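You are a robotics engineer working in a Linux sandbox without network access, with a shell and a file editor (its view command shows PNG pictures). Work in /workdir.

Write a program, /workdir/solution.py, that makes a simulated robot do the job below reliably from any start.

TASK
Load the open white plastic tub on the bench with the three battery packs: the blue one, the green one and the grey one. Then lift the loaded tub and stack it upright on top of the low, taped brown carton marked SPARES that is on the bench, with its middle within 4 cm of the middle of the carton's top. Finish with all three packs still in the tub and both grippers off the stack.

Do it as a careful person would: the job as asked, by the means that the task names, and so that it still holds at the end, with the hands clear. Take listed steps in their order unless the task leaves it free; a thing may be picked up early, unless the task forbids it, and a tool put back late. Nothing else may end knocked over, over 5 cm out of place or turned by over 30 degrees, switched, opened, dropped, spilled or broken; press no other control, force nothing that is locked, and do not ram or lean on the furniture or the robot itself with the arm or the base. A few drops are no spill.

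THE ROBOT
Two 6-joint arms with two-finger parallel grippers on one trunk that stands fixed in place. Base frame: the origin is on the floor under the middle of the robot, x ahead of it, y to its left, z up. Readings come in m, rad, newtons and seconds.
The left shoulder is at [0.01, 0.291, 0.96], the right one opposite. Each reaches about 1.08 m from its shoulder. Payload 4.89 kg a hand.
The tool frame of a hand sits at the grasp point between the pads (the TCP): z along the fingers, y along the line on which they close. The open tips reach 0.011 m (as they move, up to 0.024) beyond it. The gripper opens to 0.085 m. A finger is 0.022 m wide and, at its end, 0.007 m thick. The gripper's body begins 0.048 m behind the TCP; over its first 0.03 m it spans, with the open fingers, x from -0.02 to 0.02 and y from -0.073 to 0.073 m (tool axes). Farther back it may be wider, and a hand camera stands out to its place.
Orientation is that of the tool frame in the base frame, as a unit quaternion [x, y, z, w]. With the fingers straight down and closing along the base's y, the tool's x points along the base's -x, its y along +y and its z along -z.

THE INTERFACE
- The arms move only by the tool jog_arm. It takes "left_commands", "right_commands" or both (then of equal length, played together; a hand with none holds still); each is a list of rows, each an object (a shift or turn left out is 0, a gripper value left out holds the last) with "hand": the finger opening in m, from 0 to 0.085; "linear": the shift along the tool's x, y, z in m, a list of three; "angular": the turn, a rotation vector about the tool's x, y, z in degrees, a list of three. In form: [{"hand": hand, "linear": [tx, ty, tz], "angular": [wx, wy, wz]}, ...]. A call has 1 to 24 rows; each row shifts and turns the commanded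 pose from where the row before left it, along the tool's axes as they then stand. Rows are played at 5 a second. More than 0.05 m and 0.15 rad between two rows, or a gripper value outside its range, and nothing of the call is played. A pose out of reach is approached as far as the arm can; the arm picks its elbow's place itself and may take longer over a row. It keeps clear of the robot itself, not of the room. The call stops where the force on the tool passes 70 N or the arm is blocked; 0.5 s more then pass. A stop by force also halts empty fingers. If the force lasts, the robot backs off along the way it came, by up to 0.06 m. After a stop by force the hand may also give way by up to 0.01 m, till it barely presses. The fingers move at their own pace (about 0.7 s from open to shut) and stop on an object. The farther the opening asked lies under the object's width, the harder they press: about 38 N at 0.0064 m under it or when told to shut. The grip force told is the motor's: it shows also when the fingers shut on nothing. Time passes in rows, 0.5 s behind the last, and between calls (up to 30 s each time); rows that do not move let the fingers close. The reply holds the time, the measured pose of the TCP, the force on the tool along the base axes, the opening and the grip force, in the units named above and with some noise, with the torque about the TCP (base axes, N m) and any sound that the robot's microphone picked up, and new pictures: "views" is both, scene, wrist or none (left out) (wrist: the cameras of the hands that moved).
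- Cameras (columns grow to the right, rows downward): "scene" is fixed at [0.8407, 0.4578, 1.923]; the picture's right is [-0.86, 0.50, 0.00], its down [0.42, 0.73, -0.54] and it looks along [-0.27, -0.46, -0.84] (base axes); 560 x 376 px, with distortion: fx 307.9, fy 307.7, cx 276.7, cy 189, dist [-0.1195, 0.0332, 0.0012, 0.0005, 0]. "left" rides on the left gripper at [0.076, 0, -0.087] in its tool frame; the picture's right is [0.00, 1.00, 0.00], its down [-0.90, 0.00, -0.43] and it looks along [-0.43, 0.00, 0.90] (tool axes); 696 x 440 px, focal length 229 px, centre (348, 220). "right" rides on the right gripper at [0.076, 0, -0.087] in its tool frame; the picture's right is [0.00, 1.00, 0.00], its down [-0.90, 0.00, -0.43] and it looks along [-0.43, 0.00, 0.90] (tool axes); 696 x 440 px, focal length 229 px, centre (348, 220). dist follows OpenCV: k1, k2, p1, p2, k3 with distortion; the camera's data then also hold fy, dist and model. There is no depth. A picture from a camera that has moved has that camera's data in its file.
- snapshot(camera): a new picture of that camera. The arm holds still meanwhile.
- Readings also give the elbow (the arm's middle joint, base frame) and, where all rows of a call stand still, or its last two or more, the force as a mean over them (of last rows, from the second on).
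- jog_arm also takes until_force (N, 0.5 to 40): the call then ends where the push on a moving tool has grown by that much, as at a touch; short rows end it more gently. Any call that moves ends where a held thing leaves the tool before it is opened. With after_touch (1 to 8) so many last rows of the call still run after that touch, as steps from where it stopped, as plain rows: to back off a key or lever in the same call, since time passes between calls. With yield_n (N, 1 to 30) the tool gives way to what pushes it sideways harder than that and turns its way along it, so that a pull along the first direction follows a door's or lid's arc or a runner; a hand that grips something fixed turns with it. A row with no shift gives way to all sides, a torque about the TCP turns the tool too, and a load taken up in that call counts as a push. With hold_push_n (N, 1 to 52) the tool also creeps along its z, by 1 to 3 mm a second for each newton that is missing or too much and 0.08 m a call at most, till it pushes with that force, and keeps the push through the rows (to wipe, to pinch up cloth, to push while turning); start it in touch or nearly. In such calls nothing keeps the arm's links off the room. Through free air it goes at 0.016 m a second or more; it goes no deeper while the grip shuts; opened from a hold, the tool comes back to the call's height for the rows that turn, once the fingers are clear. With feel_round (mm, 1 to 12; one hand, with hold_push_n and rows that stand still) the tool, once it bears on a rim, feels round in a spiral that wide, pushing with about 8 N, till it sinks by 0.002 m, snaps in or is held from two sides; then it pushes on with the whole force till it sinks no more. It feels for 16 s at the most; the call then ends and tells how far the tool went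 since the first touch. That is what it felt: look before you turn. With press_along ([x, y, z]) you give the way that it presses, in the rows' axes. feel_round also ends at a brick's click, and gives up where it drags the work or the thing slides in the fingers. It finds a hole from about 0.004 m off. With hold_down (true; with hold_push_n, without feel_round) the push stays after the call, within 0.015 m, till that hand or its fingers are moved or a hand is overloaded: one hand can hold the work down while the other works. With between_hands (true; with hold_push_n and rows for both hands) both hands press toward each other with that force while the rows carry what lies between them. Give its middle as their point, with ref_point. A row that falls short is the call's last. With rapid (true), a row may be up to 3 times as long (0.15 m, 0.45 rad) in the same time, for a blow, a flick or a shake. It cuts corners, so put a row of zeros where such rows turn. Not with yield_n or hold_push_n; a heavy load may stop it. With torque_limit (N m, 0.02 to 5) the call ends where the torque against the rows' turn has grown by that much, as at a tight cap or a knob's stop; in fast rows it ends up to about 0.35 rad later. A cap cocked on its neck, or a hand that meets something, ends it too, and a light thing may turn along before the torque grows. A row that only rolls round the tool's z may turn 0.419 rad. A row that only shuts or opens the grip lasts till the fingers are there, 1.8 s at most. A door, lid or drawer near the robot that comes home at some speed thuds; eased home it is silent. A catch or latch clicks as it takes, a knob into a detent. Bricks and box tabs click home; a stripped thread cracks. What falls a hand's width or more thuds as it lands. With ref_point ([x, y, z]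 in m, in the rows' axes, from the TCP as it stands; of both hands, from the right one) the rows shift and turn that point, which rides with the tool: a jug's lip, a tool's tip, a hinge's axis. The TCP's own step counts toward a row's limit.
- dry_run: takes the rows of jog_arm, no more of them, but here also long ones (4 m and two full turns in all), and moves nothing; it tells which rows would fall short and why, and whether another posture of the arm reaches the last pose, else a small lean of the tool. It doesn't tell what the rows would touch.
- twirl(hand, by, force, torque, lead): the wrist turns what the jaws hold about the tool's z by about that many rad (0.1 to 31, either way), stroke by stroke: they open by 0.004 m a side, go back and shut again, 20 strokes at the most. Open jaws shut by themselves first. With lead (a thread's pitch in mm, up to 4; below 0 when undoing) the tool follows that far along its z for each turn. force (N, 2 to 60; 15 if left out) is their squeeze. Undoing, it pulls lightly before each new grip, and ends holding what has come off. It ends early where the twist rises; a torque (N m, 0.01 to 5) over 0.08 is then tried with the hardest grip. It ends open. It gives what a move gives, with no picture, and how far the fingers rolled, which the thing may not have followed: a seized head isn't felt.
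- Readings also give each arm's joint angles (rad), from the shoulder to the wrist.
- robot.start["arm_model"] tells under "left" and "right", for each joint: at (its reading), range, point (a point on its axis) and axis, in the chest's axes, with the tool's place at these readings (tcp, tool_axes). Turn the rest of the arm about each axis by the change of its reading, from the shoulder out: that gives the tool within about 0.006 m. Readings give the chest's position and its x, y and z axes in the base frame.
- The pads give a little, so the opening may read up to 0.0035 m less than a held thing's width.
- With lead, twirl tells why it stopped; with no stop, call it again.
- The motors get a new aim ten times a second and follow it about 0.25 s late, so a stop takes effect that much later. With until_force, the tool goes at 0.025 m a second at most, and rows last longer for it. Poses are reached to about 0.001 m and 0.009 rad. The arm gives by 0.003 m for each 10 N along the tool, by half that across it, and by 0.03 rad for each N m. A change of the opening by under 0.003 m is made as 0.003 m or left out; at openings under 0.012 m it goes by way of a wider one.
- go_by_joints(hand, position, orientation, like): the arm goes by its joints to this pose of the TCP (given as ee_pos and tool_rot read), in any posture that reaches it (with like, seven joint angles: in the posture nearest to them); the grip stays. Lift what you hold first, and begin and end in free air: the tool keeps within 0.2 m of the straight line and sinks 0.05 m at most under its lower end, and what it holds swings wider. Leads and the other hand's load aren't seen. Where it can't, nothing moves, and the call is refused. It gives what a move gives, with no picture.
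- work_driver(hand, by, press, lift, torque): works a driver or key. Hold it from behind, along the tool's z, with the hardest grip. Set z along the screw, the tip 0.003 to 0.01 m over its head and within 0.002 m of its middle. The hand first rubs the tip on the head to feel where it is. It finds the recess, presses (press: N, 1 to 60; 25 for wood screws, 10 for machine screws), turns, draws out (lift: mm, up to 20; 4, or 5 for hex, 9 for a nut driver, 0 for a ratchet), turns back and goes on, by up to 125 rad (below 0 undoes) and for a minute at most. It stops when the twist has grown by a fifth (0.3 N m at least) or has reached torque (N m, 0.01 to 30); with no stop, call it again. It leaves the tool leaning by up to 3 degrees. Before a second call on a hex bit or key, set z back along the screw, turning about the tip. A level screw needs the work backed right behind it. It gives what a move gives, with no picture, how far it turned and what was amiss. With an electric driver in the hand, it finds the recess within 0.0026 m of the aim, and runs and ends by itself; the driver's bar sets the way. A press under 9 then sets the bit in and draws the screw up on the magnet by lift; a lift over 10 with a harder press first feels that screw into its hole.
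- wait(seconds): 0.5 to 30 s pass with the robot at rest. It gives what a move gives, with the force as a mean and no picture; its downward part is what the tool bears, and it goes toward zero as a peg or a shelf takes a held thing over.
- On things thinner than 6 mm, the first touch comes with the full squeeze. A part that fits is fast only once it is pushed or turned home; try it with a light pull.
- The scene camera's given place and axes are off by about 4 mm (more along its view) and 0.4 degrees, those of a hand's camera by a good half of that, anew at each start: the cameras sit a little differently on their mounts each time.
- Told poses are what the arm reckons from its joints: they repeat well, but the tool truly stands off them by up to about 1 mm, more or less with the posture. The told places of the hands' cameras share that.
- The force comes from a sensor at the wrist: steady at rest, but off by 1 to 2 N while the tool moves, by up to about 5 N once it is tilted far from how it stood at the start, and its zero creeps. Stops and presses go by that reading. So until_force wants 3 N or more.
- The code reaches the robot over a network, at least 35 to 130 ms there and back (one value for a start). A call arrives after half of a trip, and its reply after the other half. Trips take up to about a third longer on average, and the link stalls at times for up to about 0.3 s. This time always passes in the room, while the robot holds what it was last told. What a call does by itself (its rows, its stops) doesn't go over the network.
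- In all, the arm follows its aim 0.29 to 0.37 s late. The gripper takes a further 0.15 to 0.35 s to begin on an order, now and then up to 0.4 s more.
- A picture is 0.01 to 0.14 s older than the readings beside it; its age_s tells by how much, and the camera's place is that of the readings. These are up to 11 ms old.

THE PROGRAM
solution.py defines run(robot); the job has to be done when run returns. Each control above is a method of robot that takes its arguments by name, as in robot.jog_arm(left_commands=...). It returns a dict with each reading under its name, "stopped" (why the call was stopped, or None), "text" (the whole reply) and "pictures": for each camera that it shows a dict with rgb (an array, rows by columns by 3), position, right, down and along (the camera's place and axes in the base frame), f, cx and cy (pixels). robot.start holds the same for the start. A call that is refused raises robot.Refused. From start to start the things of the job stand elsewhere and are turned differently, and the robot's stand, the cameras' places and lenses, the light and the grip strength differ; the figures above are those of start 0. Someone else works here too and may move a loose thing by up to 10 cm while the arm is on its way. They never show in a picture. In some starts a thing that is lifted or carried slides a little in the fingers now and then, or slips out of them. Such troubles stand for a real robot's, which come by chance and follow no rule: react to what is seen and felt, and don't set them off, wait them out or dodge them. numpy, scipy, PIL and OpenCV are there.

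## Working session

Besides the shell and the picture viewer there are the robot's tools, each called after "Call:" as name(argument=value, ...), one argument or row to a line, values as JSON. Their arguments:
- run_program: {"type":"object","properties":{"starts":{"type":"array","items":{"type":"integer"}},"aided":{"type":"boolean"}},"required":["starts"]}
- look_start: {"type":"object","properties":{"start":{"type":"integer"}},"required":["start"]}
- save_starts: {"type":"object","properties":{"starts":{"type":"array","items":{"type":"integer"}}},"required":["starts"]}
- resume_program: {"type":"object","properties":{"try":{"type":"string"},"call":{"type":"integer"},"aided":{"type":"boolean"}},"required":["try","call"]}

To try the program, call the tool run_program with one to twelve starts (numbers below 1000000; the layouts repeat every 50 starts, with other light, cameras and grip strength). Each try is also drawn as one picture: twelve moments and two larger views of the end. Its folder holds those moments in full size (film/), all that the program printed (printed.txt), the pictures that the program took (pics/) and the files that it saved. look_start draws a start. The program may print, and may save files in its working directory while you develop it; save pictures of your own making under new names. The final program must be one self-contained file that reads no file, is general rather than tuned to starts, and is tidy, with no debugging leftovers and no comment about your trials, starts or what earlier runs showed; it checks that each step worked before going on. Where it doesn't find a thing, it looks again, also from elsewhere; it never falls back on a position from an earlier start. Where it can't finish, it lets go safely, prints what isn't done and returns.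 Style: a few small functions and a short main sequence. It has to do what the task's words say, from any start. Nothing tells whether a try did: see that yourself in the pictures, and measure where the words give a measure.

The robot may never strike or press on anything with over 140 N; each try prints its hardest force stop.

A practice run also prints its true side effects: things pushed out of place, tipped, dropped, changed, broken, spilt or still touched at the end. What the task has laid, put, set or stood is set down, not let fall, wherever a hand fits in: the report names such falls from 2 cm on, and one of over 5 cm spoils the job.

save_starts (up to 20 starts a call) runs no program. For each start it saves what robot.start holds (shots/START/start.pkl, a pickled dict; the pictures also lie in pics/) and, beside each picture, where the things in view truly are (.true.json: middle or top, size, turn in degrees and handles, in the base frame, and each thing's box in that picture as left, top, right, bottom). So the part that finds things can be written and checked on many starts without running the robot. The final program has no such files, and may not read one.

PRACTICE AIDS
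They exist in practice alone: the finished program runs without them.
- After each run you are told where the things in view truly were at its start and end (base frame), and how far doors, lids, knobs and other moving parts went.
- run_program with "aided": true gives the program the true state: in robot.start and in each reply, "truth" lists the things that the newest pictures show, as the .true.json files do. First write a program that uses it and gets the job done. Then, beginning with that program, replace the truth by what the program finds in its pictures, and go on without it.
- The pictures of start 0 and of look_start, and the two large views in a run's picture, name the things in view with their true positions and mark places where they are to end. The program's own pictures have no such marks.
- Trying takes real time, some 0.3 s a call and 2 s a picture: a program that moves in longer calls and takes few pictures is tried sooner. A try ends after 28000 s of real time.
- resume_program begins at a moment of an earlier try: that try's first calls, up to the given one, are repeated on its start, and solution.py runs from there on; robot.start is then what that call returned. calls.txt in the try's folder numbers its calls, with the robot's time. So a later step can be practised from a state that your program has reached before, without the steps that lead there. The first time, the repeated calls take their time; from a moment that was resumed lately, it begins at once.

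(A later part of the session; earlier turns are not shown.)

View /tmp/m0.png

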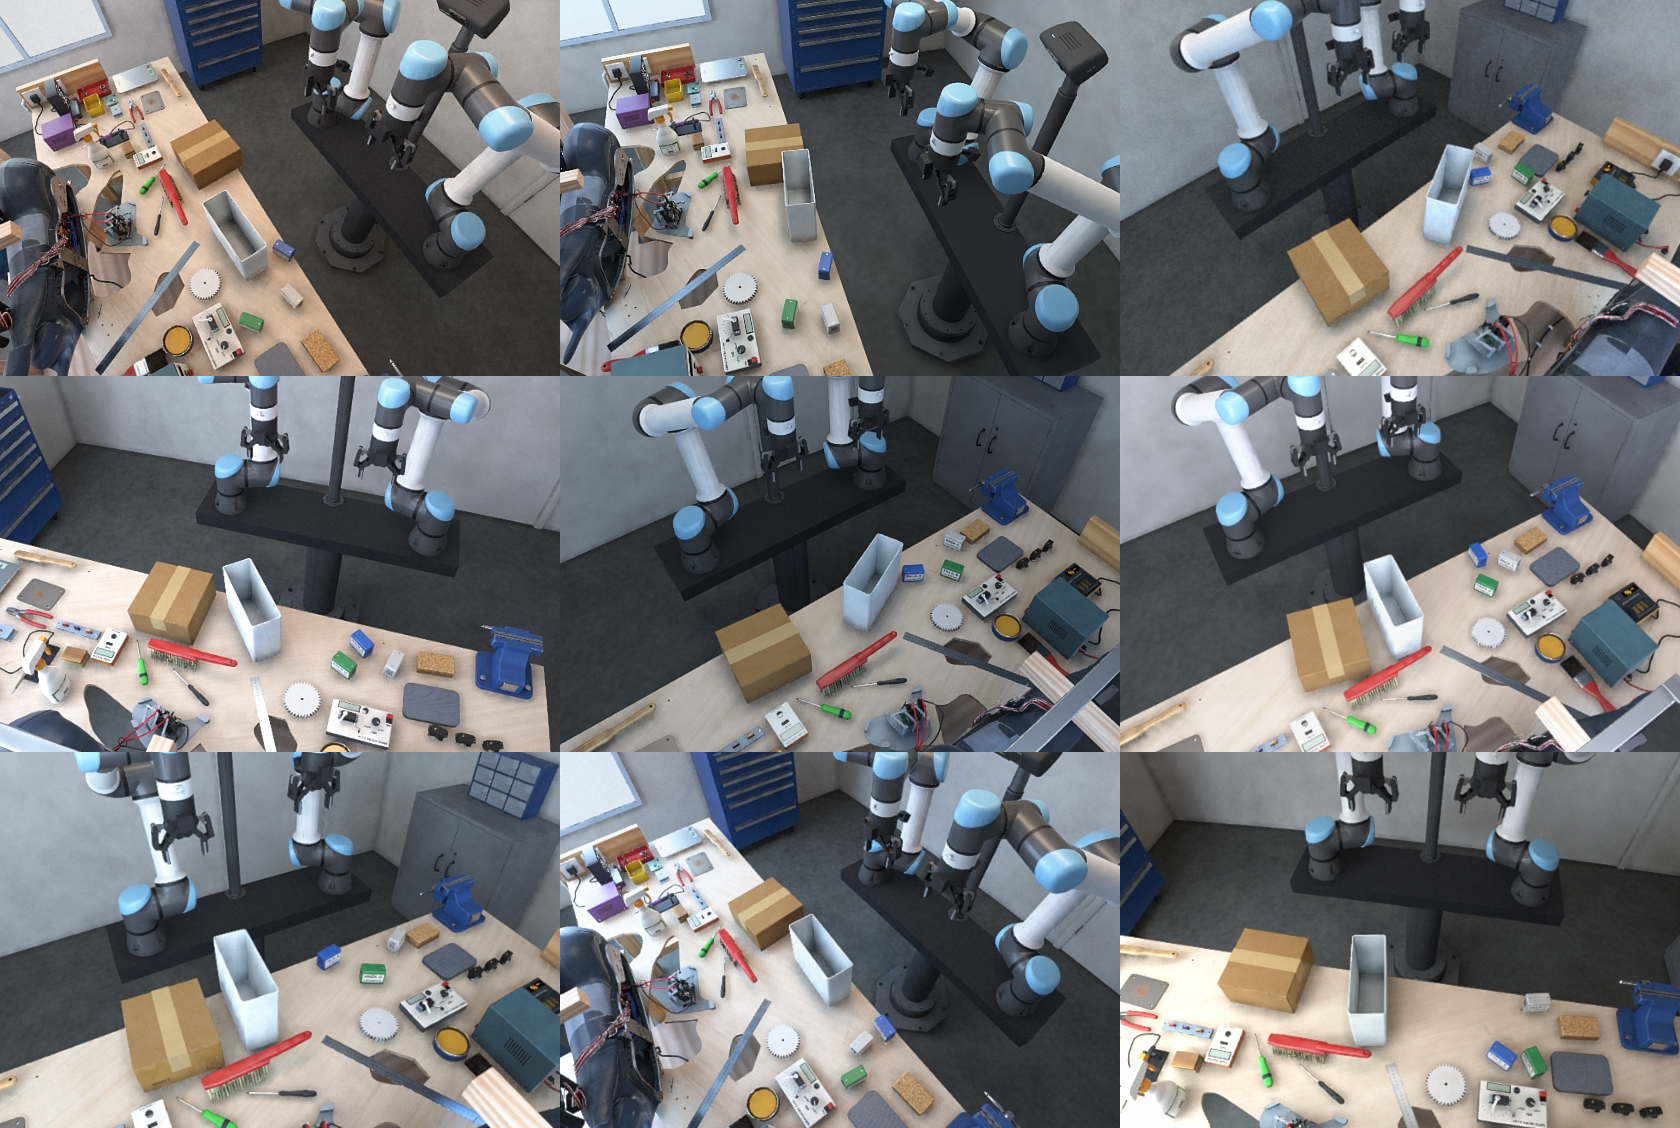

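```bash
cd /workdir; mkdir -p dev; cat > dev/lib.py <<'E'
import numpy as np, cv2, pickle
from scipy.spatial.transform import Rotation as Rot

def down(yaw_deg):
    """fingers down; yaw 0: tool x along base -x, y along +y"""
    return Rot.from_euler('z',yaw_deg,degrees=True).as_matrix()@np.diag([-1.,1,-1])
class Bot:
    def __init__(s,robot):
        s.r=robot; s.last=dict(robot.start)
    def pose(s,h):
        return np.array(s.last[h+'_ee_pos']),Rot.from_quat(s.last[h+'_tool_rot']).as_matrix()
    def rows(s,h,p,R,step=0.04,turn=0.13,hand=None,n=None):
        p0,R0=s.pose(h); p=np.array(p,float)
        w=Rot.from_matrix(R0.T@R).as_rotvec()
        n=n or max(1,int(np.ceil(max(np.linalg.norm(p-p0)/step,np.linalg.norm(w)/turn))))
        out=[]
        for i in range(n):
            Ri=R0@Rot.from_rotvec(w*i/n).as_matrix()
            row={'linear':(Ri.T@(p-p0)/n).tolist(),'angular':np.degrees(w/n).tolist()}
            if hand is not None: row['hand']=hand
            out.append(row)
        return out
    def call(s,name,**kw):
        r=getattr(s.r,name)(**kw); s.last.update(r); return r
    def move(s,h,p,R,step=0.04,turn=0.13,hand=None,views='none',**kw):
        rows=s.rows(h,p,R,step,turn,hand)
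        for i in range(0,len(rows),24):
            r=s.call('jog_arm',**{h+'_commands':rows[i:i+24]},views=views if i+24>=len(rows) else 'none',**kw)
            if r['stopped']: print('  stopped',r['stopped']); break
        pp,RR=s.pose(h)
        print(h,'at',pp.round(4),'err',(pp-p).round(4),np.degrees(Rot.from_matrix(RR.T@R).magnitude()).round(2),'F',r[h+'_force'],'M',r[h+'_moment'],'open',r[h+'_opening'],'t',r['t'])
        return r
    def grip(s,h,w):
        r=s.call('jog_arm',**{h+'_commands':[{'hand':w}]},views='none')
        print(h,'grip',w,r[h+'_opening'],r[h+'_gripper_force'],'F',r[h+'_force'],'t',r['t'],r['stopped']); return r
E
cat > dev/p1.py <<'E'
def run(robot):
    b=Bot(robot)
    print(robot.start['truth'])
    T=robot.start['truth']
    r=b.move('left',[0.66,0.22,1.22],down(0),views='wrist')
    print(r['text']); print(r.keys())
    r=b.move('left',[0.70,0.10,1.18],down(0),views='both')
    r=b.move('left',[0.679,0.282,1.05],down(13),views='both')
    r=b.move('left',[0.679,0.282,0.99],down(13),views='wrist')
    r=b.move('left',[0.5,0.3,1.2],down(0))
    r=b.move('right',[0.70,-0.36,1.22],down(0),views='wrist')
    # look at the left gripper from the right one
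    r=b.move('right',[0.45,-0.2,1.25],down(0))
    R=Rot.from_euler('x',65,degrees=True).as_matrix()@down(90)
    r=b.move('right',[0.5,0.0,1.25],R,views='both')
    r=b.move('left',[0.5,0.25,1.2],down(90),views='none')
    r=b.call('snapshot',camera='right')
    b.grip('left',0.036)
    r=b.call('snapshot',camera='right')
    r=b.move('left',[0.5,0.25,1.2],down(0),views='none')
    r=b.call('snapshot',camera='right')
    print(r['text']); print(r.keys())
E
cat dev/lib.py dev/p1.py > solution.py
```

```text
(no output)
```

Call:
run_program(
  starts=[0],
  aided=true,
)

```text
start 0: the program ran to its end; ended at 27 s after 14 calls; force stops 0; side effects: white tub tipped; picture: runs/003_start0/film.png
truly, at the start (base frame, m): battery pack middle [0.624, 0.136, 0.927], turned -63.0 degrees; storage tub middle [0.748, 0.042, 1.0], turned 95.0 degrees; battery pack middle [0.829, 0.288, 0.927], turned 130.0 degrees; battery pack middle [0.679, 0.282, 0.927], turned -77.0 degrees; cardboard box middle [0.688, -0.365, 0.955], turned -83.0 degrees
truly, at the end (base frame, m): battery pack middle [0.624, 0.136, 0.927], turned -63.0 degrees; storage tub middle [0.757, 0.114, 1.017], turned -150.0 degrees; battery pack middle [0.829, 0.288, 0.927], turned 130.0 degrees; battery pack middle [0.679, 0.282, 0.927], turned -77.0 degrees; cardboard box middle [0.688, -0.365, 0.955], turned -83.0 degrees; sanding block middle [0.69, 0.46, 0.915], turned -85.0 degrees
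truly, parts that move: sweep key slides from 0 (shut) to 2 (open) mm: -0 at the start, -0 to -0 on the way, -0 at the end; servo horn turns from -70 (shut) to 70 (open) degrees: 22 at the start, 22 to 22 on the way, 22 at the end; servo tester switch slides from 0 (shut) to 10 (open) mm: 0 at the start, 0 to 0 on the way, 0 at the end; servo dial turns from 0 (shut) to 120 (open) degrees: 0 at the start, 0 to 0 on the way, 0 at the end; supply switch slides from 0 (shut) to 10 (open) mm: -0 at the start, -0 to -0 on the way, -0 at the end; vice jaw slides from 0 (shut) to 80 (open) mm: 0 at the start, 0 to 0 on the way, 0 at the end; vice screw bar turns from 0 (shut) to 200 (open) degrees: 0 at the start, 0 to 0 on the way, 0 at the end; test key slides from 0 (shut) to 2 (open) mm: -0 at the start, -0 to -0 on the way, -0 at the end
 F [-0.7, -0.4, -0.4] M [0.05, -0.12, 0.01] open 0.0853 t 2.6
t: 2.6
left_ee_pos: [0.6596, 0.2199, 1.22]
left_tool_rot: [0.0, 1.0, 0.0, 0.0]
left_force: [-0.7, -0.4, -0.4]
left_moment: [0.05, -0.12, 0.01]
left_opening: 0.0853
left_gripper_force: 0.1
left_joint angles: [0.108, 0.332, 0.0, 0.981, 1.312, 1.571, 0.108]
left_elbow: [0.197, 0.3981, 1.3621]
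right_ee_pos: [0.3742, -0.1032, 1.2912]
right_tool_rot: [0.0, 1.0, 0.001, 0.001]
right_force: [-0.1, -0.1, 0.2]
right_moment: [0.02, -0.04, 0.01]
right_opening: 0.0853
right_gripper_force: 0.0
right_joint angles: [0.483, -0.087, 0.0, 1.267, 1.182, 1.571, 0.483]
right_elbow: [0.024, -0.431, 1.3831]
left joints allow a turn about the tool's z of: [3.142, -2.793]
chest position: [0.0001, -0.0001, 0.9598]
chest axes: [[1.0, -0.0001, 0.0], [0.0001, 1.0, 0.0], [0.0, 0.0, 1.0]]
dict_keys(['stopped', 'text', 't', 'left_ee_pos', 'left_tool_rot', 'left_force', 'left_moment', 'left_opening', 'left_gripper_force', 'left_joint angles', 'left_elbow', 'right_ee_pos', 'right_tool_rot', 'right_force', 'right_moment', 'right_opening', 'right_gripper_force', 'right_joint angles', 'right_elbow', "left joints allow a turn about the tool's z of", 'chest position', 'chest axes', 'truth', 'pictures'])
left at [0.7002 0.0995 1.1793] err [ 0.0002 -0.0005 -0.0007] 0.11 F [-0.5, 0.8, 0.0] M [-0.14, -0.06, 0.01] open 0.0853 t 4.1
left at [0.6782 0.2824 1.05  ] err [-0.0008  0.0004  0.    ] 0.48 F [0.2, 0.7, 0.6] M [-0.04, 0.02, 0.01] open 0.0856 t 6.1
left at [0.6798 0.2821 0.9903] err [0.0008 0.0001 0.0003] 0.47 F [-0.6, 0.4, 0.9] M [-0.06, -0.08, 0.01] open 0.0853 t 7.3
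left at [0.5003 0.301  1.199 ] err [ 0.0003  0.001  -0.001 ] 0.2 F [-0.6, 0.5, 0.1] M [-0.06, -0.07, 0.0] open 0.0853 t 9.4
right at [ 0.6998 -0.3602  1.22  ] err [-0.0002 -0.0002  0.    ] 0.11 F [0.1, -0.4, 0.0] M [0.05, 0.0, 0.0] open 0.0853 t 12.4
right at [ 0.4501 -0.2005  1.2486] err [ 0.0001 -0.0005 -0.0014] 0.23 F [0.0, -0.3, 0.0] M [0.07, 0.01, 0.0] open 0.0853 t 14.8
right at [0.5007 0.     1.2503] err [0.0007 0.     0.0003] 0.18 F [-2.4, 1.4, -1.4] M [0.08, -0.09, -0.33] open 0.0853 t 18.7
left at [0.5002 0.2496 1.1998] err [ 0.0002 -0.0004 -0.0002] 0.26 F [-0.6, 0.5, 0.4] M [-0.06, -0.07, 0.01] open 0.0853 t 22.1
left grip 0.036 0.0363 0.1 F [-0.5, 0.6, 0.3] t 23.7 None
left at [0.5    0.2497 1.1998] err [ 0.     -0.0003 -0.0002] 0.34 F [0.1, 0.8, 0.6] M [-0.12, 0.03, -0.01] open 0.0363 t 27.2
taken
dict_keys(['stopped', 'text', 'taken', 'truth', 'pictures'])
```

```bash
cd /workdir; ls -R runs/003_start0; cat runs/003_start0/calls.txt | cut -c1-200; head -c 1500 runs/003_start0/printed.txt
```

```text
runs/003_start0:
calls.txt
film
film.png
pics
printed.txt
solution.py

runs/003_start0/film:
00_0s.png
01_4s.png
02_4s.png
03_6s.png
04_6s.png
05_12s.png
06_12s.png
07_19s.png
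08_19s.png
09_24s.png
10_24s.png
11_27s.png

runs/003_start0/pics:
000_left.json
000_left.png
000_right.json
000_right.png
000_scene.json
000_scene.png
001_left.json
001_left.png
002_left.json
002_left.png
002_scene.json
002_scene.png
003_left.json
003_left.png
003_scene.json
003_scene.png
004_left.json
004_left.png
006_right.json
006_right.png
009_right.json
009_right.png
009_scene.json
009_scene.png
011_right.json
011_right.png
014_right.json
014_right.png
016_right.json
016_right.png
1 2.6 s jog_arm
2 4.1 s jog_arm
3 6.1 s jog_arm
4 7.3 s jog_arm
5 9.4 s jog_arm
6 12.4 s jog_arm
7 14.8 s jog_arm
8 18.7 s jog_arm
9 22.1 s jog_arm
10 22.1 s snapshot
11 23.7 s jog_arm
12 23.8 s snapshot
13 27.2 s jog_arm
14 27.2 s snapshot
[{'name': 'battery pack', 'centre': [0.624, 0.136, 0.927], 'size': [0.07, 0.036, 0.055], 'yaw': -63.0, 'tilt': 0, 'foot_top_z': [0.9, 0.955]}, {'name': 'storage tub', 'centre': [0.748, 0.042, 1.0], 'size': [0.235, 0.09, 0.2], 'yaw': 95.0, 'tilt': 0, 'foot_top_z': [0.9, 1.1]}, {'name': 'battery pack', 'centre': [0.829, 0.288, 0.927], 'size': [0.07, 0.036, 0.055], 'yaw': 130.0, 'tilt': 0, 'foot_top_z': [0.9, 0.955]}, {'name': 'battery pack', 'centre': [0.679, 0.282, 0.927], 'size': [0.07, 0.036, 0.055], 'yaw': -77.0, 'tilt': 0, 'foot_top_z': [0.9, 0.955]}, {'name': 'cardboard box', 'centre': [0.688, -0.365, 0.955], 'size': [0.2, 0.21, 0.11], 'yaw': -83.0, 'tilt': 0, 'foot_top_z': [0.9, 1.01]}]
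left at [0.6596 0.2199 1.22  ] err [-0.0004 -0.0001  0.    ] 0.0 F [-0.7, -0.4, -0.4] M [0.05, -0.12, 0.01] open 0.0853 t 2.6
t: 2.6
left_ee_pos: [0.6596, 0.2199, 1.22]
left_tool_rot: [0.0, 1.0, 0.0, 0.0]
left_force: [-0.7, -0.4, -0.4]
left_moment: [0.05, -0.12, 0.01]
left_opening: 0.0853
left_gripper_force: 0.1
left_joint angles: [0.108, 0.332, 0.0, 0.981, 1.312, 1.571, 0.108]
left_elbow: [0.197, 0.3981, 1.3621]
right_ee_pos: [0.3742, -0.1032, 1.2912]
right_tool_rot: [0.0, 1.0, 0.001, 0.001]
right_force: [-0.1, -0.1, 0.2]
right_moment: [0.02, -0.04, 0.01]
right_opening: 0.0853
right_gripper_force: 0.0
right_joint angles: [0.483, -0.087, 0.0, 1.267, 1.182, 1.571, 0.483]
right_elbow: [0.024, -0.431, 1.3831]
left joints allow a turn about the tool's z of: [3.142, -2.793]
chest position: [0.
```

View /workdir/runs/003_start0/film.png

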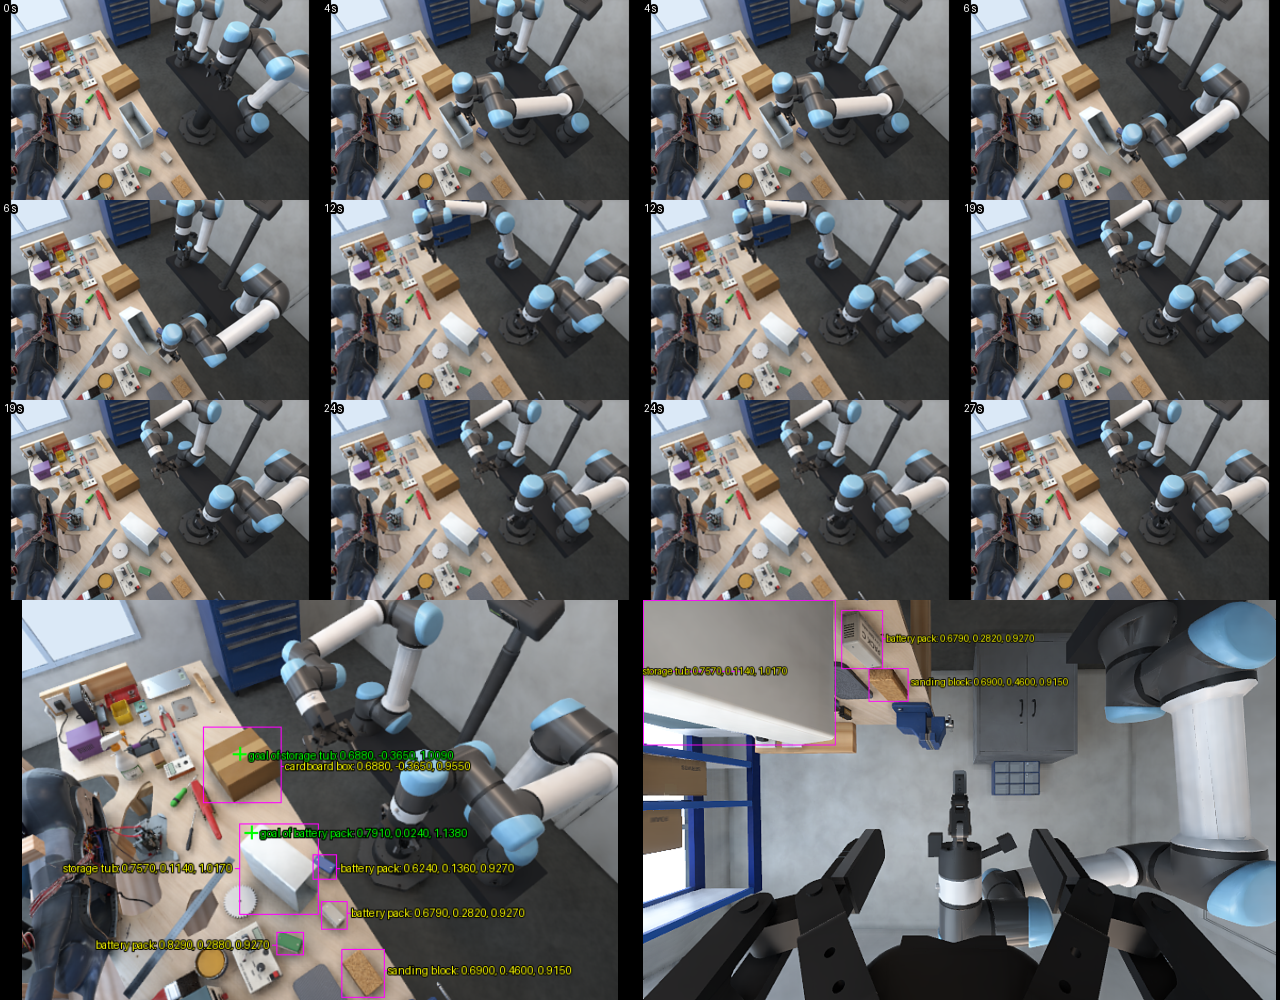

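```bash
cd /workdir; cat > dev/mont.py <<'E'
import sys
from PIL import Image, ImageDraw
def mont(files,out,cols=2,scale=1.0):
    ims=[Image.open(f).convert('RGB') for f in files]
    w=int(max(i.width for i in ims)*scale);h=int(max(i.height for i in ims)*scale)
    rows=(len(ims)+cols-1)//cols
    M=Image.new('RGB',(w*cols,h*rows))
    for k,(i,f) in enumerate(zip(ims,files)):
        i=i.resize((int(i.width*scale),int(i.height*scale)),Image.LANCZOS)
        ImageDraw.Draw(i).text((3,3),'/'.join(f.split('/')[-3:]),fill=(255,255,0))
        M.paste(i,(w*(k%cols),h*(k//cols)))
    M.save(out)
if __name__=='__main__':
    mont(sys.argv[4:],sys.argv[1],int(sys.argv[2]),float(sys.argv[3]))
E
P=runs/003_start0/pics; python3 dev/mont.py /tmp/a.png 2 1.2 $P/001_left.png $P/002_left.png $P/003_left.png $P/004_left.png $P/006_right.png $P/009_right.png; python3 - <<'E'
from PIL import Image
P='/workdir/runs/003_start0/pics/'
M=Image.new('RGB',(1650,700))
for k,n in enumerate(['011','014','016']):
    M.paste(Image.open(P+n+'_right.png').crop((270,160,435,370)).resize((550,700),Image.LANCZOS),(550*k,0))
M.save('/tmp/b.png')
E
```

```text
(no output)
```

View /tmp/a.png

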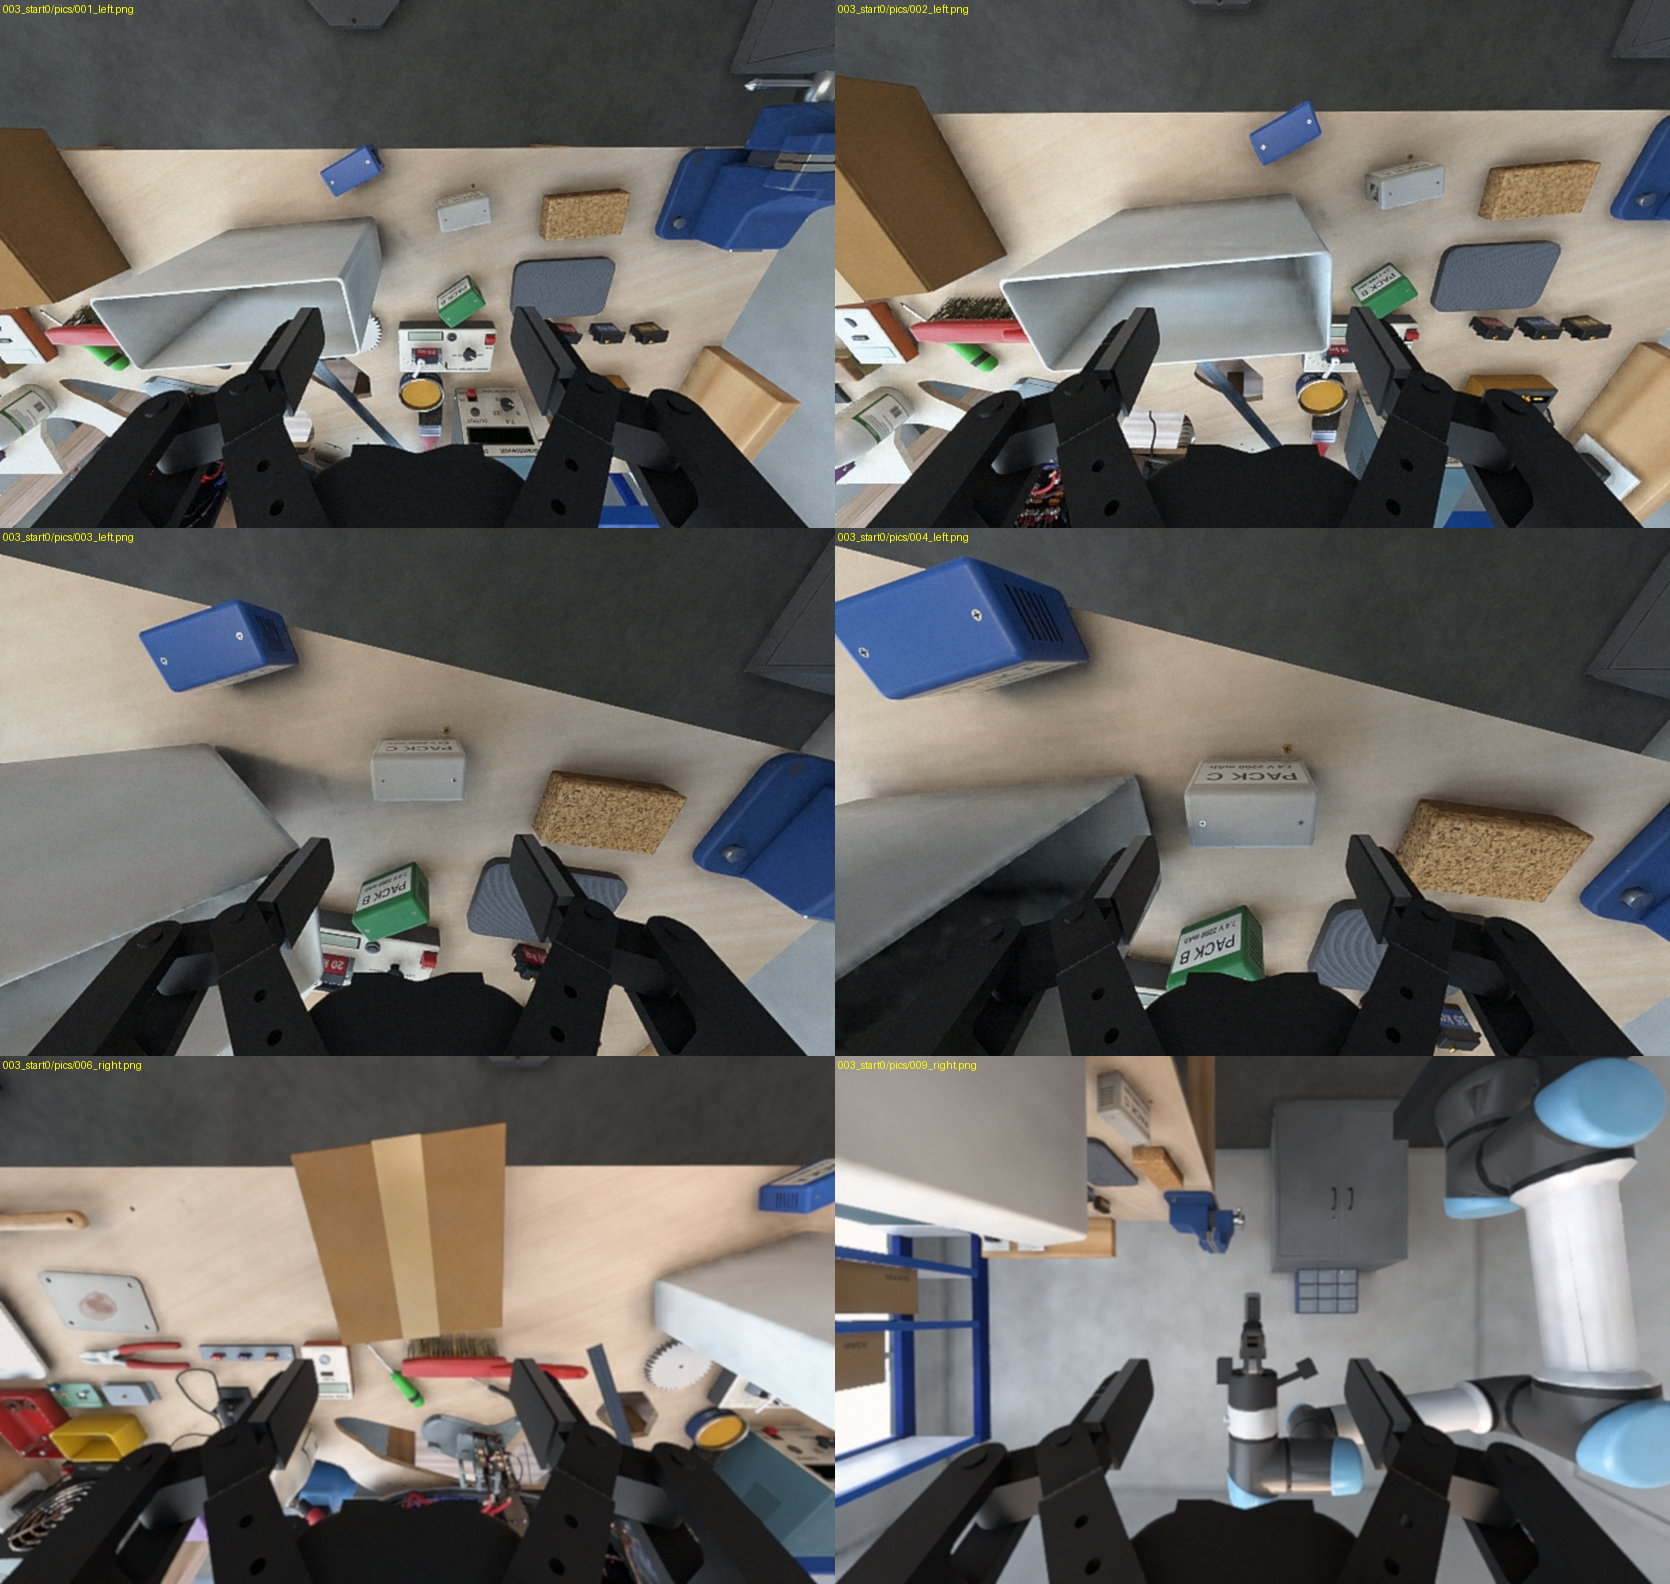

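View /tmp/b.png

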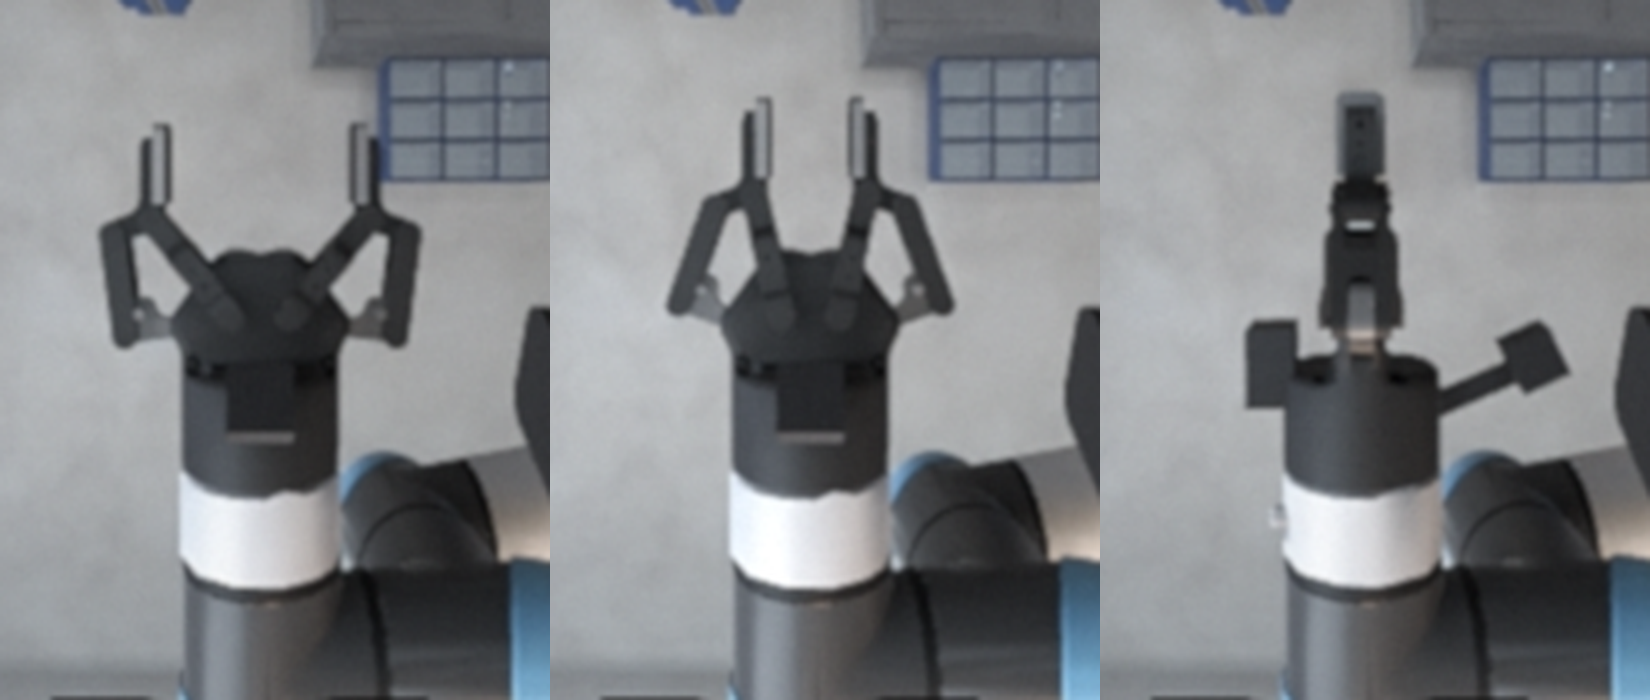

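```bash
cd /workdir; cat > dev/p2.py <<'E'
def wrap(a,m): return (a+m/2)%m-m/2
def run(robot):
    b=Bot(robot)
    T=robot.start['truth']
    tub=[t for t in T if 'tub' in t['name']][0]
    packs=[t for t in T if 'pack' in t['name']]
    c=np.array(tub['centre']); ty=wrap(tub['yaw']-90,180)
    u=down(ty)[:,1]
    h='left'
    for k,(p,off,z) in enumerate(zip(packs,(0,-0.04,0.04),(0.99,1.06,1.12))):
        x,y,_=p['centre']; yaw=wrap(p['yaw'],180)
        b.move(h,[x,y,1.2],down(yaw),hand=0.06)
        b.move(h,[x,y,0.96],down(yaw),views='wrist')
        r=b.call('wait',seconds=0.5);print(r[h+'_force'],r[h+'_moment'])
        b.grip(h,0.0)
        b.move(h,[x,y,1.2],down(yaw),views='wrist')
        r=b.call('wait',seconds=0.5);print(r[h+'_force'],r[h+'_moment'])
        q=c+u*off
        b.move(h,[q[0],q[1],1.2],down(ty),views='both')
        b.move(h,[q[0],q[1],z],down(ty),views='both',until_force=4)
        r=b.grip(h,0.046); print(r['text'])
        r=b.call('wait',seconds=0.5);print(r['text'])
        pp,_=b.pose(h)
        r=b.move(h,[pp[0],pp[1],1.2],down(ty),views='both')
        print(r['truth'])
    b.move(h,[c[0]+0.07,c[1],1.2],down(ty),views='both')
E
cat dev/lib.py dev/p2.py > solution.py
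```

```text
(no output)
```

Call:
run_program(
  starts=[19],
  aided=true,
)

```text
start 19: the program ran to its end; ended at 74 s after 34 calls; force stops 0; side effects: none; picture: runs/004_start19/film.png
truly, at the start (base frame, m): battery pack middle [0.614, 0.18, 0.927], turned -93.0 degrees; storage tub middle [0.533, 0.041, 1.0], turned -90.0 degrees; battery pack middle [0.744, 0.272, 0.927], turned 90.0 degrees; battery pack middle [0.573, 0.342, 0.927], turned -31.0 degrees; cardboard box middle [0.605, -0.488, 0.955], turned 168.0 degrees
truly, at the end (base frame, m): battery pack middle [0.534, 0.041, 0.931], turned -180.0 degrees; storage tub middle [0.533, 0.041, 1.0], turned -90.0 degrees; battery pack middle [0.534, 0.0, 0.931], turned -180.0 degrees; battery pack middle [0.54, 0.342, 0.918], turned -2.0 degrees; cardboard box middle [0.605, -0.488, 0.955], turned 168.0 degrees; drive gear middle [0.805, 0.15, 0.907], turned -90.0 degrees; hand brush middle [0.778, -0.19, 0.939], turned -90.0 degrees; servo horn middle [0.841, 0.272, 0.958], turned to 22.0 degrees (shut -70.0, open 70.0); screwdriver middle [0.856, -0.173, 0.906], turned -119.0 degrees; sweep key middle [0.8, 0.328, 0.934], slid to -0.0 (shut 0.0, open 0.002)
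truly, parts that move: servo horn turns from -70 (shut) to 70 (open) degrees: 22 at the start, 22 to 22 on the way, 22 at the end; sweep key slides from 0 (shut) to 2 (open) mm: -0 at the start, -0 to -0 on the way, -0 at the end; servo dial turns from 0 (shut) to 120 (open) degrees: 0 at the start, 0 to 0 on the way, 0 at the end; servo tester switch slides from 0 (shut) to 10 (open) mm: 0 at the start, 0 to 0 on the way, 0 at the end; supply switch slides from 0 (shut) to 10 (open) mm: -0 at the start, -0 to -0 on the way, -0 at the end; output key slides from 0 (shut) to 2 (open) mm: -0 at the start, -0 to -0 on the way, -0 at the end; voltage dial turns from 0 (shut) to 120 (open) degrees: 0 at the start, 0 to 0 on the way, 0 at the end; vice jaw slides from 0 (shut) to 80 (open) mm: 0 at the start, 0 to 0 on the way, 0 at the end
01, 1.0, 0.0, -0.001]
right_force: [-1.3, -0.8, 0.2]
right_mean force: [-1.19, -0.94, 0.15]
right_moment: [0.11, -0.2, -0.02]
right_opening: 0.085
right_gripper_force: 0.1
right_joint angles: [0.487, -0.084, 0.0, 1.264, 1.178, 1.571, 0.489]
right_elbow: [0.025, -0.4307, 1.3831]
left joints allow a turn about the tool's z of: [3.316, -2.618]
chest position: [-0.0001, -0.0001, 0.96]
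chest axes: [[1.0, 0.0, 0.0], [0.0, 1.0, 0.0], [0.0, 0.0, 1.0]]
t: 71.6
left_ee_pos: [0.5329, 0.0809, 1.1197]
left_tool_rot: [0.001, 1.0, 0.002, -0.001]
left_force: [-0.7, 0.3, 0.3]
left_mean force: [-0.47, 0.16, 0.23]
left_moment: [-0.05, -0.1, 0.0]
left_opening: 0.0456
left_gripper_force: 0.0
left_joint angles: [0.391, 0.178, 0.0, 1.435, 1.609, 1.573, 0.389]
left_elbow: [0.127, 0.385, 1.3779]
right_ee_pos: [0.3741, -0.102, 1.2908]
right_tool_rot: [0.001, 1.0, 0.0, -0.001]
right_force: [-1.1, -1.1, -0.2]
right_mean force: [-1.16, -0.91, 0.1]
right_moment: [0.15, -0.17, -0.01]
right_opening: 0.085
right_gripper_force: 0.0
right_joint angles: [0.487, -0.084, 0.0, 1.264, 1.178, 1.571, 0.489]
right_elbow: [0.025, -0.4307, 1.3831]
chest position: [-0.0001, -0.0001, 0.96]
chest axes: [[1.0, 0.0, 0.0], [0.0, 1.0, 0.0], [0.0, 0.0, 1.0]]
left at [0.5327 0.0807 1.1995] err [-0.0002 -0.0002 -0.0005] 0.43 F [-0.5, 0.1, 0.3] M [-0.01, -0.07, -0.01] open 0.0456 t 72.9
[{'name': 'battery pack', 'centre': [0.534, 0.041, 0.931], 'size': [0.07, 0.036, 0.055], 'yaw': -180.0, 'tilt': 0, 'foot_top_z': [0.904, 0.959]}, {'name': 'storage tub', 'centre': [0.533, 0.041, 1.0], 'size': [0.235, 0.09, 0.2], 'yaw': -90.0, 'tilt': 0, 'foot_top_z': [0.9, 1.1]}, {'name': 'battery pack', 'centre': [0.534, 0.0, 0.931], 'size': [0.07, 0.036, 0.055], 'yaw': -180.0, 'tilt': 0, 'foot_top_z': [0.904, 0.959]}, {'name': 'battery pack', 'centre': [0.54, 0.342, 0.918], 'size': [0.07, 0.036, 0.055], 'yaw': -2.0, 'tilt': 90, 'foot_top_z': [0.9, 0.936]}, {'name': 'cardboard box', 'centre': [0.605, -0.488, 0.955], 'size': [0.2, 0.21, 0.11], 'yaw': 168.0, 'tilt': 0, 'foot_top_z': [0.9, 1.01]}, {'name': 'drive gear', 'centre': [0.805, 0.15, 0.907], 'size': [0.106, 0.106, 0.014], 'yaw': -90.0, 'tilt': 0, 'foot_top_z': [0.9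, 0.914]}, {'name': 'servo horn', 'centre': [0.841, 0.272, 0.958], 'moves': 'turns', 'axis': [0.0, 0.0, -1.0], 'pivot': [0.833, 0.275, 0.954], 'now': 22.0, 'shut_open': [-70.0, 70.0]}]
left at [0.6027 0.0411 1.2002] err [-0.0003  0.0001  0.0002] 0.28 F [-0.2, 0.2, 0.2] M [-0.03, -0.03, 0.01] open 0.0456 t 74.2
```

```bash
cd /workdir; grep -E "^left |stopped|sound|thud|^\[-?[0-9]" runs/004_start19/printed.txt | grep -v "joints allow" | cut -c1-220; ls runs/004_start19/pics/*.png
```

```text
left at [0.6144 0.18   1.2001] err [0.0004 0.     0.0001] 0.33 F [-0.1, -0.1, 0.5] M [-0.01, -0.01, 0.01] open 0.0605 t 3.1
left at [0.6148 0.1807 0.9596] err [ 0.0008  0.0007 -0.0004] 0.35 F [-0.1, 0.0, 0.7] M [0.01, -0.03, 0.03] open 0.0605 t 5.2
[-0.5, 0.0, 0.8] [0.0, -0.09, 0.03]
left grip 0.0 0.0359 41.8 F [-0.1, 0.1, 0.9] t 8.5 None
left at [0.6142 0.1798 1.1996] err [ 0.0002 -0.0002 -0.0004] 0.35 F [-0.6, -0.1, -1.0] M [0.0, -0.1, -0.03] open 0.0359 t 10.6
[-0.3, -0.4, -1.1] [0.05, -0.05, -0.02]
left at [0.5338 0.041  1.2005] err [0.0008 0.     0.0005] 0.38 F [-0.4, 0.4, -0.9] M [-0.04, -0.04, 0.01] open 0.0359 t 14.8
  stopped stopped in row 6 (left hand): the force on the tool changed by as much as was asked; the commanded pose now lies on the row's line, as far along as the tool got
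left at [0.5327 0.0415 1.0163] err [-0.0003  0.0005  0.0263] 0.5 F [-0.7, -0.1, -0.1] M [0.02, -0.1, 0.0] open 0.0359 t 23.1
left grip 0.046 0.046 0.1 F [-0.1, 0.2, 0.8] t 24.3 None
left at [0.5336 0.0419 1.1996] err [ 0.0009  0.0004 -0.0004] 0.36 F [-0.2, 0.2, 0.1] M [-0.03, -0.02, 0.0] open 0.046 t 27.0
left at [0.7449 0.2717 1.1993] err [ 0.0009 -0.0003 -0.0007] 0.48 F [-0.5, -0.4, 0.1] M [0.04, -0.08, 0.01] open 0.0605 t 30.4
left at [0.7451 0.2728 0.9603] err [0.0011 0.0008 0.0003] 0.14 F [0.3, 0.2, 0.6] M [-0.03, 0.05, 0.04] open 0.0601 t 32.3
[-0.3, 0.3, 0.5] [-0.04, -0.04, 0.03]
left grip 0.0 0.0359 43.5 F [0.4, 0.0, 0.4] t 34.8 None
left at [0.7433 0.2719 1.2001] err [-0.0007 -0.0001  0.0001] 0.11 F [-0.5, 0.3, -1.4] M [-0.06, -0.07, -0.01] open 0.0359 t 36.8
[-0.3, 0.4, -1.4] [-0.07, -0.04, -0.02]
left at [0.532  0.0013 1.1985] err [-0.001   0.0003 -0.0015] 0.38 F [0.2, 0.2, -1.1] M [-0.05, 0.04, 0.02] open 0.0359 t 41.1
left at [5.3290e-01 7.0000e-04 1.0601e+00] err [-0.0001 -0.0003  0.0001] 0.26 F [-0.1, -0.1, -0.8] M [0.01, -0.01, 0.03] open 0.0359 t 47.4
left grip 0.046 0.046 0.1 F [-0.3, 0.2, 0.2] t 48.9 None
left at [5.3290e-01 3.0000e-04 1.2006e+00] err [ 0.     -0.0004  0.0006] 0.28 F [-0.2, 0.3, 0.3] M [-0.06, -0.03, 0.01] open 0.046 t 51.5
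left at [0.5752 0.3426 1.2007] err [0.0022 0.0006 0.0007] 0.32 F [-0.7, -0.3, 0.3] M [0.05, -0.12, 0.02] open 0.0601 t 54.0
left at [0.5728 0.343  0.9605] err [-0.0002  0.001   0.0005] 0.3 F [0.0, 0.2, 0.7] M [-0.02, 0.0, 0.01] open 0.0601 t 56.4
[0.0, 0.2, 0.5] [-0.01, 0.0, 0.02]
left grip 0.0 0.0359 42.4 F [0.1, 0.3, 3.3] t 59.7 None
  stopped stopped in row 6 (left hand): the held thing left the tool; the commanded pose is now the measured one
left at [0.5721 0.3412 1.1908] err [-0.0009 -0.0008 -0.0092] 0.66 F [-0.1, -0.3, 0.2] M [0.05, -0.03, -0.03] open 0.0 t 61.5
[-0.2, -0.3, -0.1] [0.05, -0.04, -0.03]
left at [0.5331 0.0812 1.2   ] err [0.0001 0.0002 0.    ] 0.26 F [-0.4, 0.6, 0.7] M [-0.08, -0.03, 0.02] open 0.0 t 64.8
left at [0.533  0.0809 1.1195] err [ 0.     -0.0001 -0.0005] 0.28 F [-0.4, -0.2, 0.2] M [0.02, -0.05, 0.01] open 0.0 t 68.8
left grip 0.046 0.0456 0.0 F [-0.3, 0.4, 0.4] t 70.5 None
left at [0.5327 0.0807 1.1995] err [-0.0002 -0.0002 -0.0005] 0.43 F [-0.5, 0.1, 0.3] M [-0.01, -0.07, -0.01] open 0.0456 t 72.9
left at [0.6027 0.0411 1.2002] err [-0.0003  0.0001  0.0002] 0.28 F [-0.2, 0.2, 0.2] M [-0.03, -0.03, 0.01] open 0.0456 t 74.2
runs/004_start19/pics/000_left.png
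runs/004_start19/pics/000_right.png
runs/004_start19/pics/000_scene.png
runs/004_start19/pics/002_left.png
runs/004_start19/pics/006_left.png
runs/004_start19/pics/009_left.png
runs/004_start19/pics/009_scene.png
runs/004_start19/pics/010_left.png
runs/004_start19/pics/010_scene.png
runs/004_start19/pics/013_left.png
runs/004_start19/pics/013_scene.png
runs/004_start19/pics/015_left.png
runs/004_start19/pics/019_left.png
runs/004_start19/pics/022_left.png
runs/004_start19/pics/022_scene.png
runs/004_start19/pics/023_left.png
runs/004_start19/pics/023_scene.png
runs/004_start19/pics/026_left.png
runs/004_start19/pics/026_scene.png
runs/004_start19/pics/028_left.png
runs/004_start19/pics/032_left.png
runs/004_start19/pics/035_left.png
runs/004_start19/pics/035_scene.png
runs/004_start19/pics/036_left.png
runs/004_start19/pics/036_scene.png
runs/004_start19/pics/039_left.png
runs/004_start19/pics/039_scene.png
runs/004_start19/pics/040_left.png
runs/004_start19/pics/040_scene.png
```

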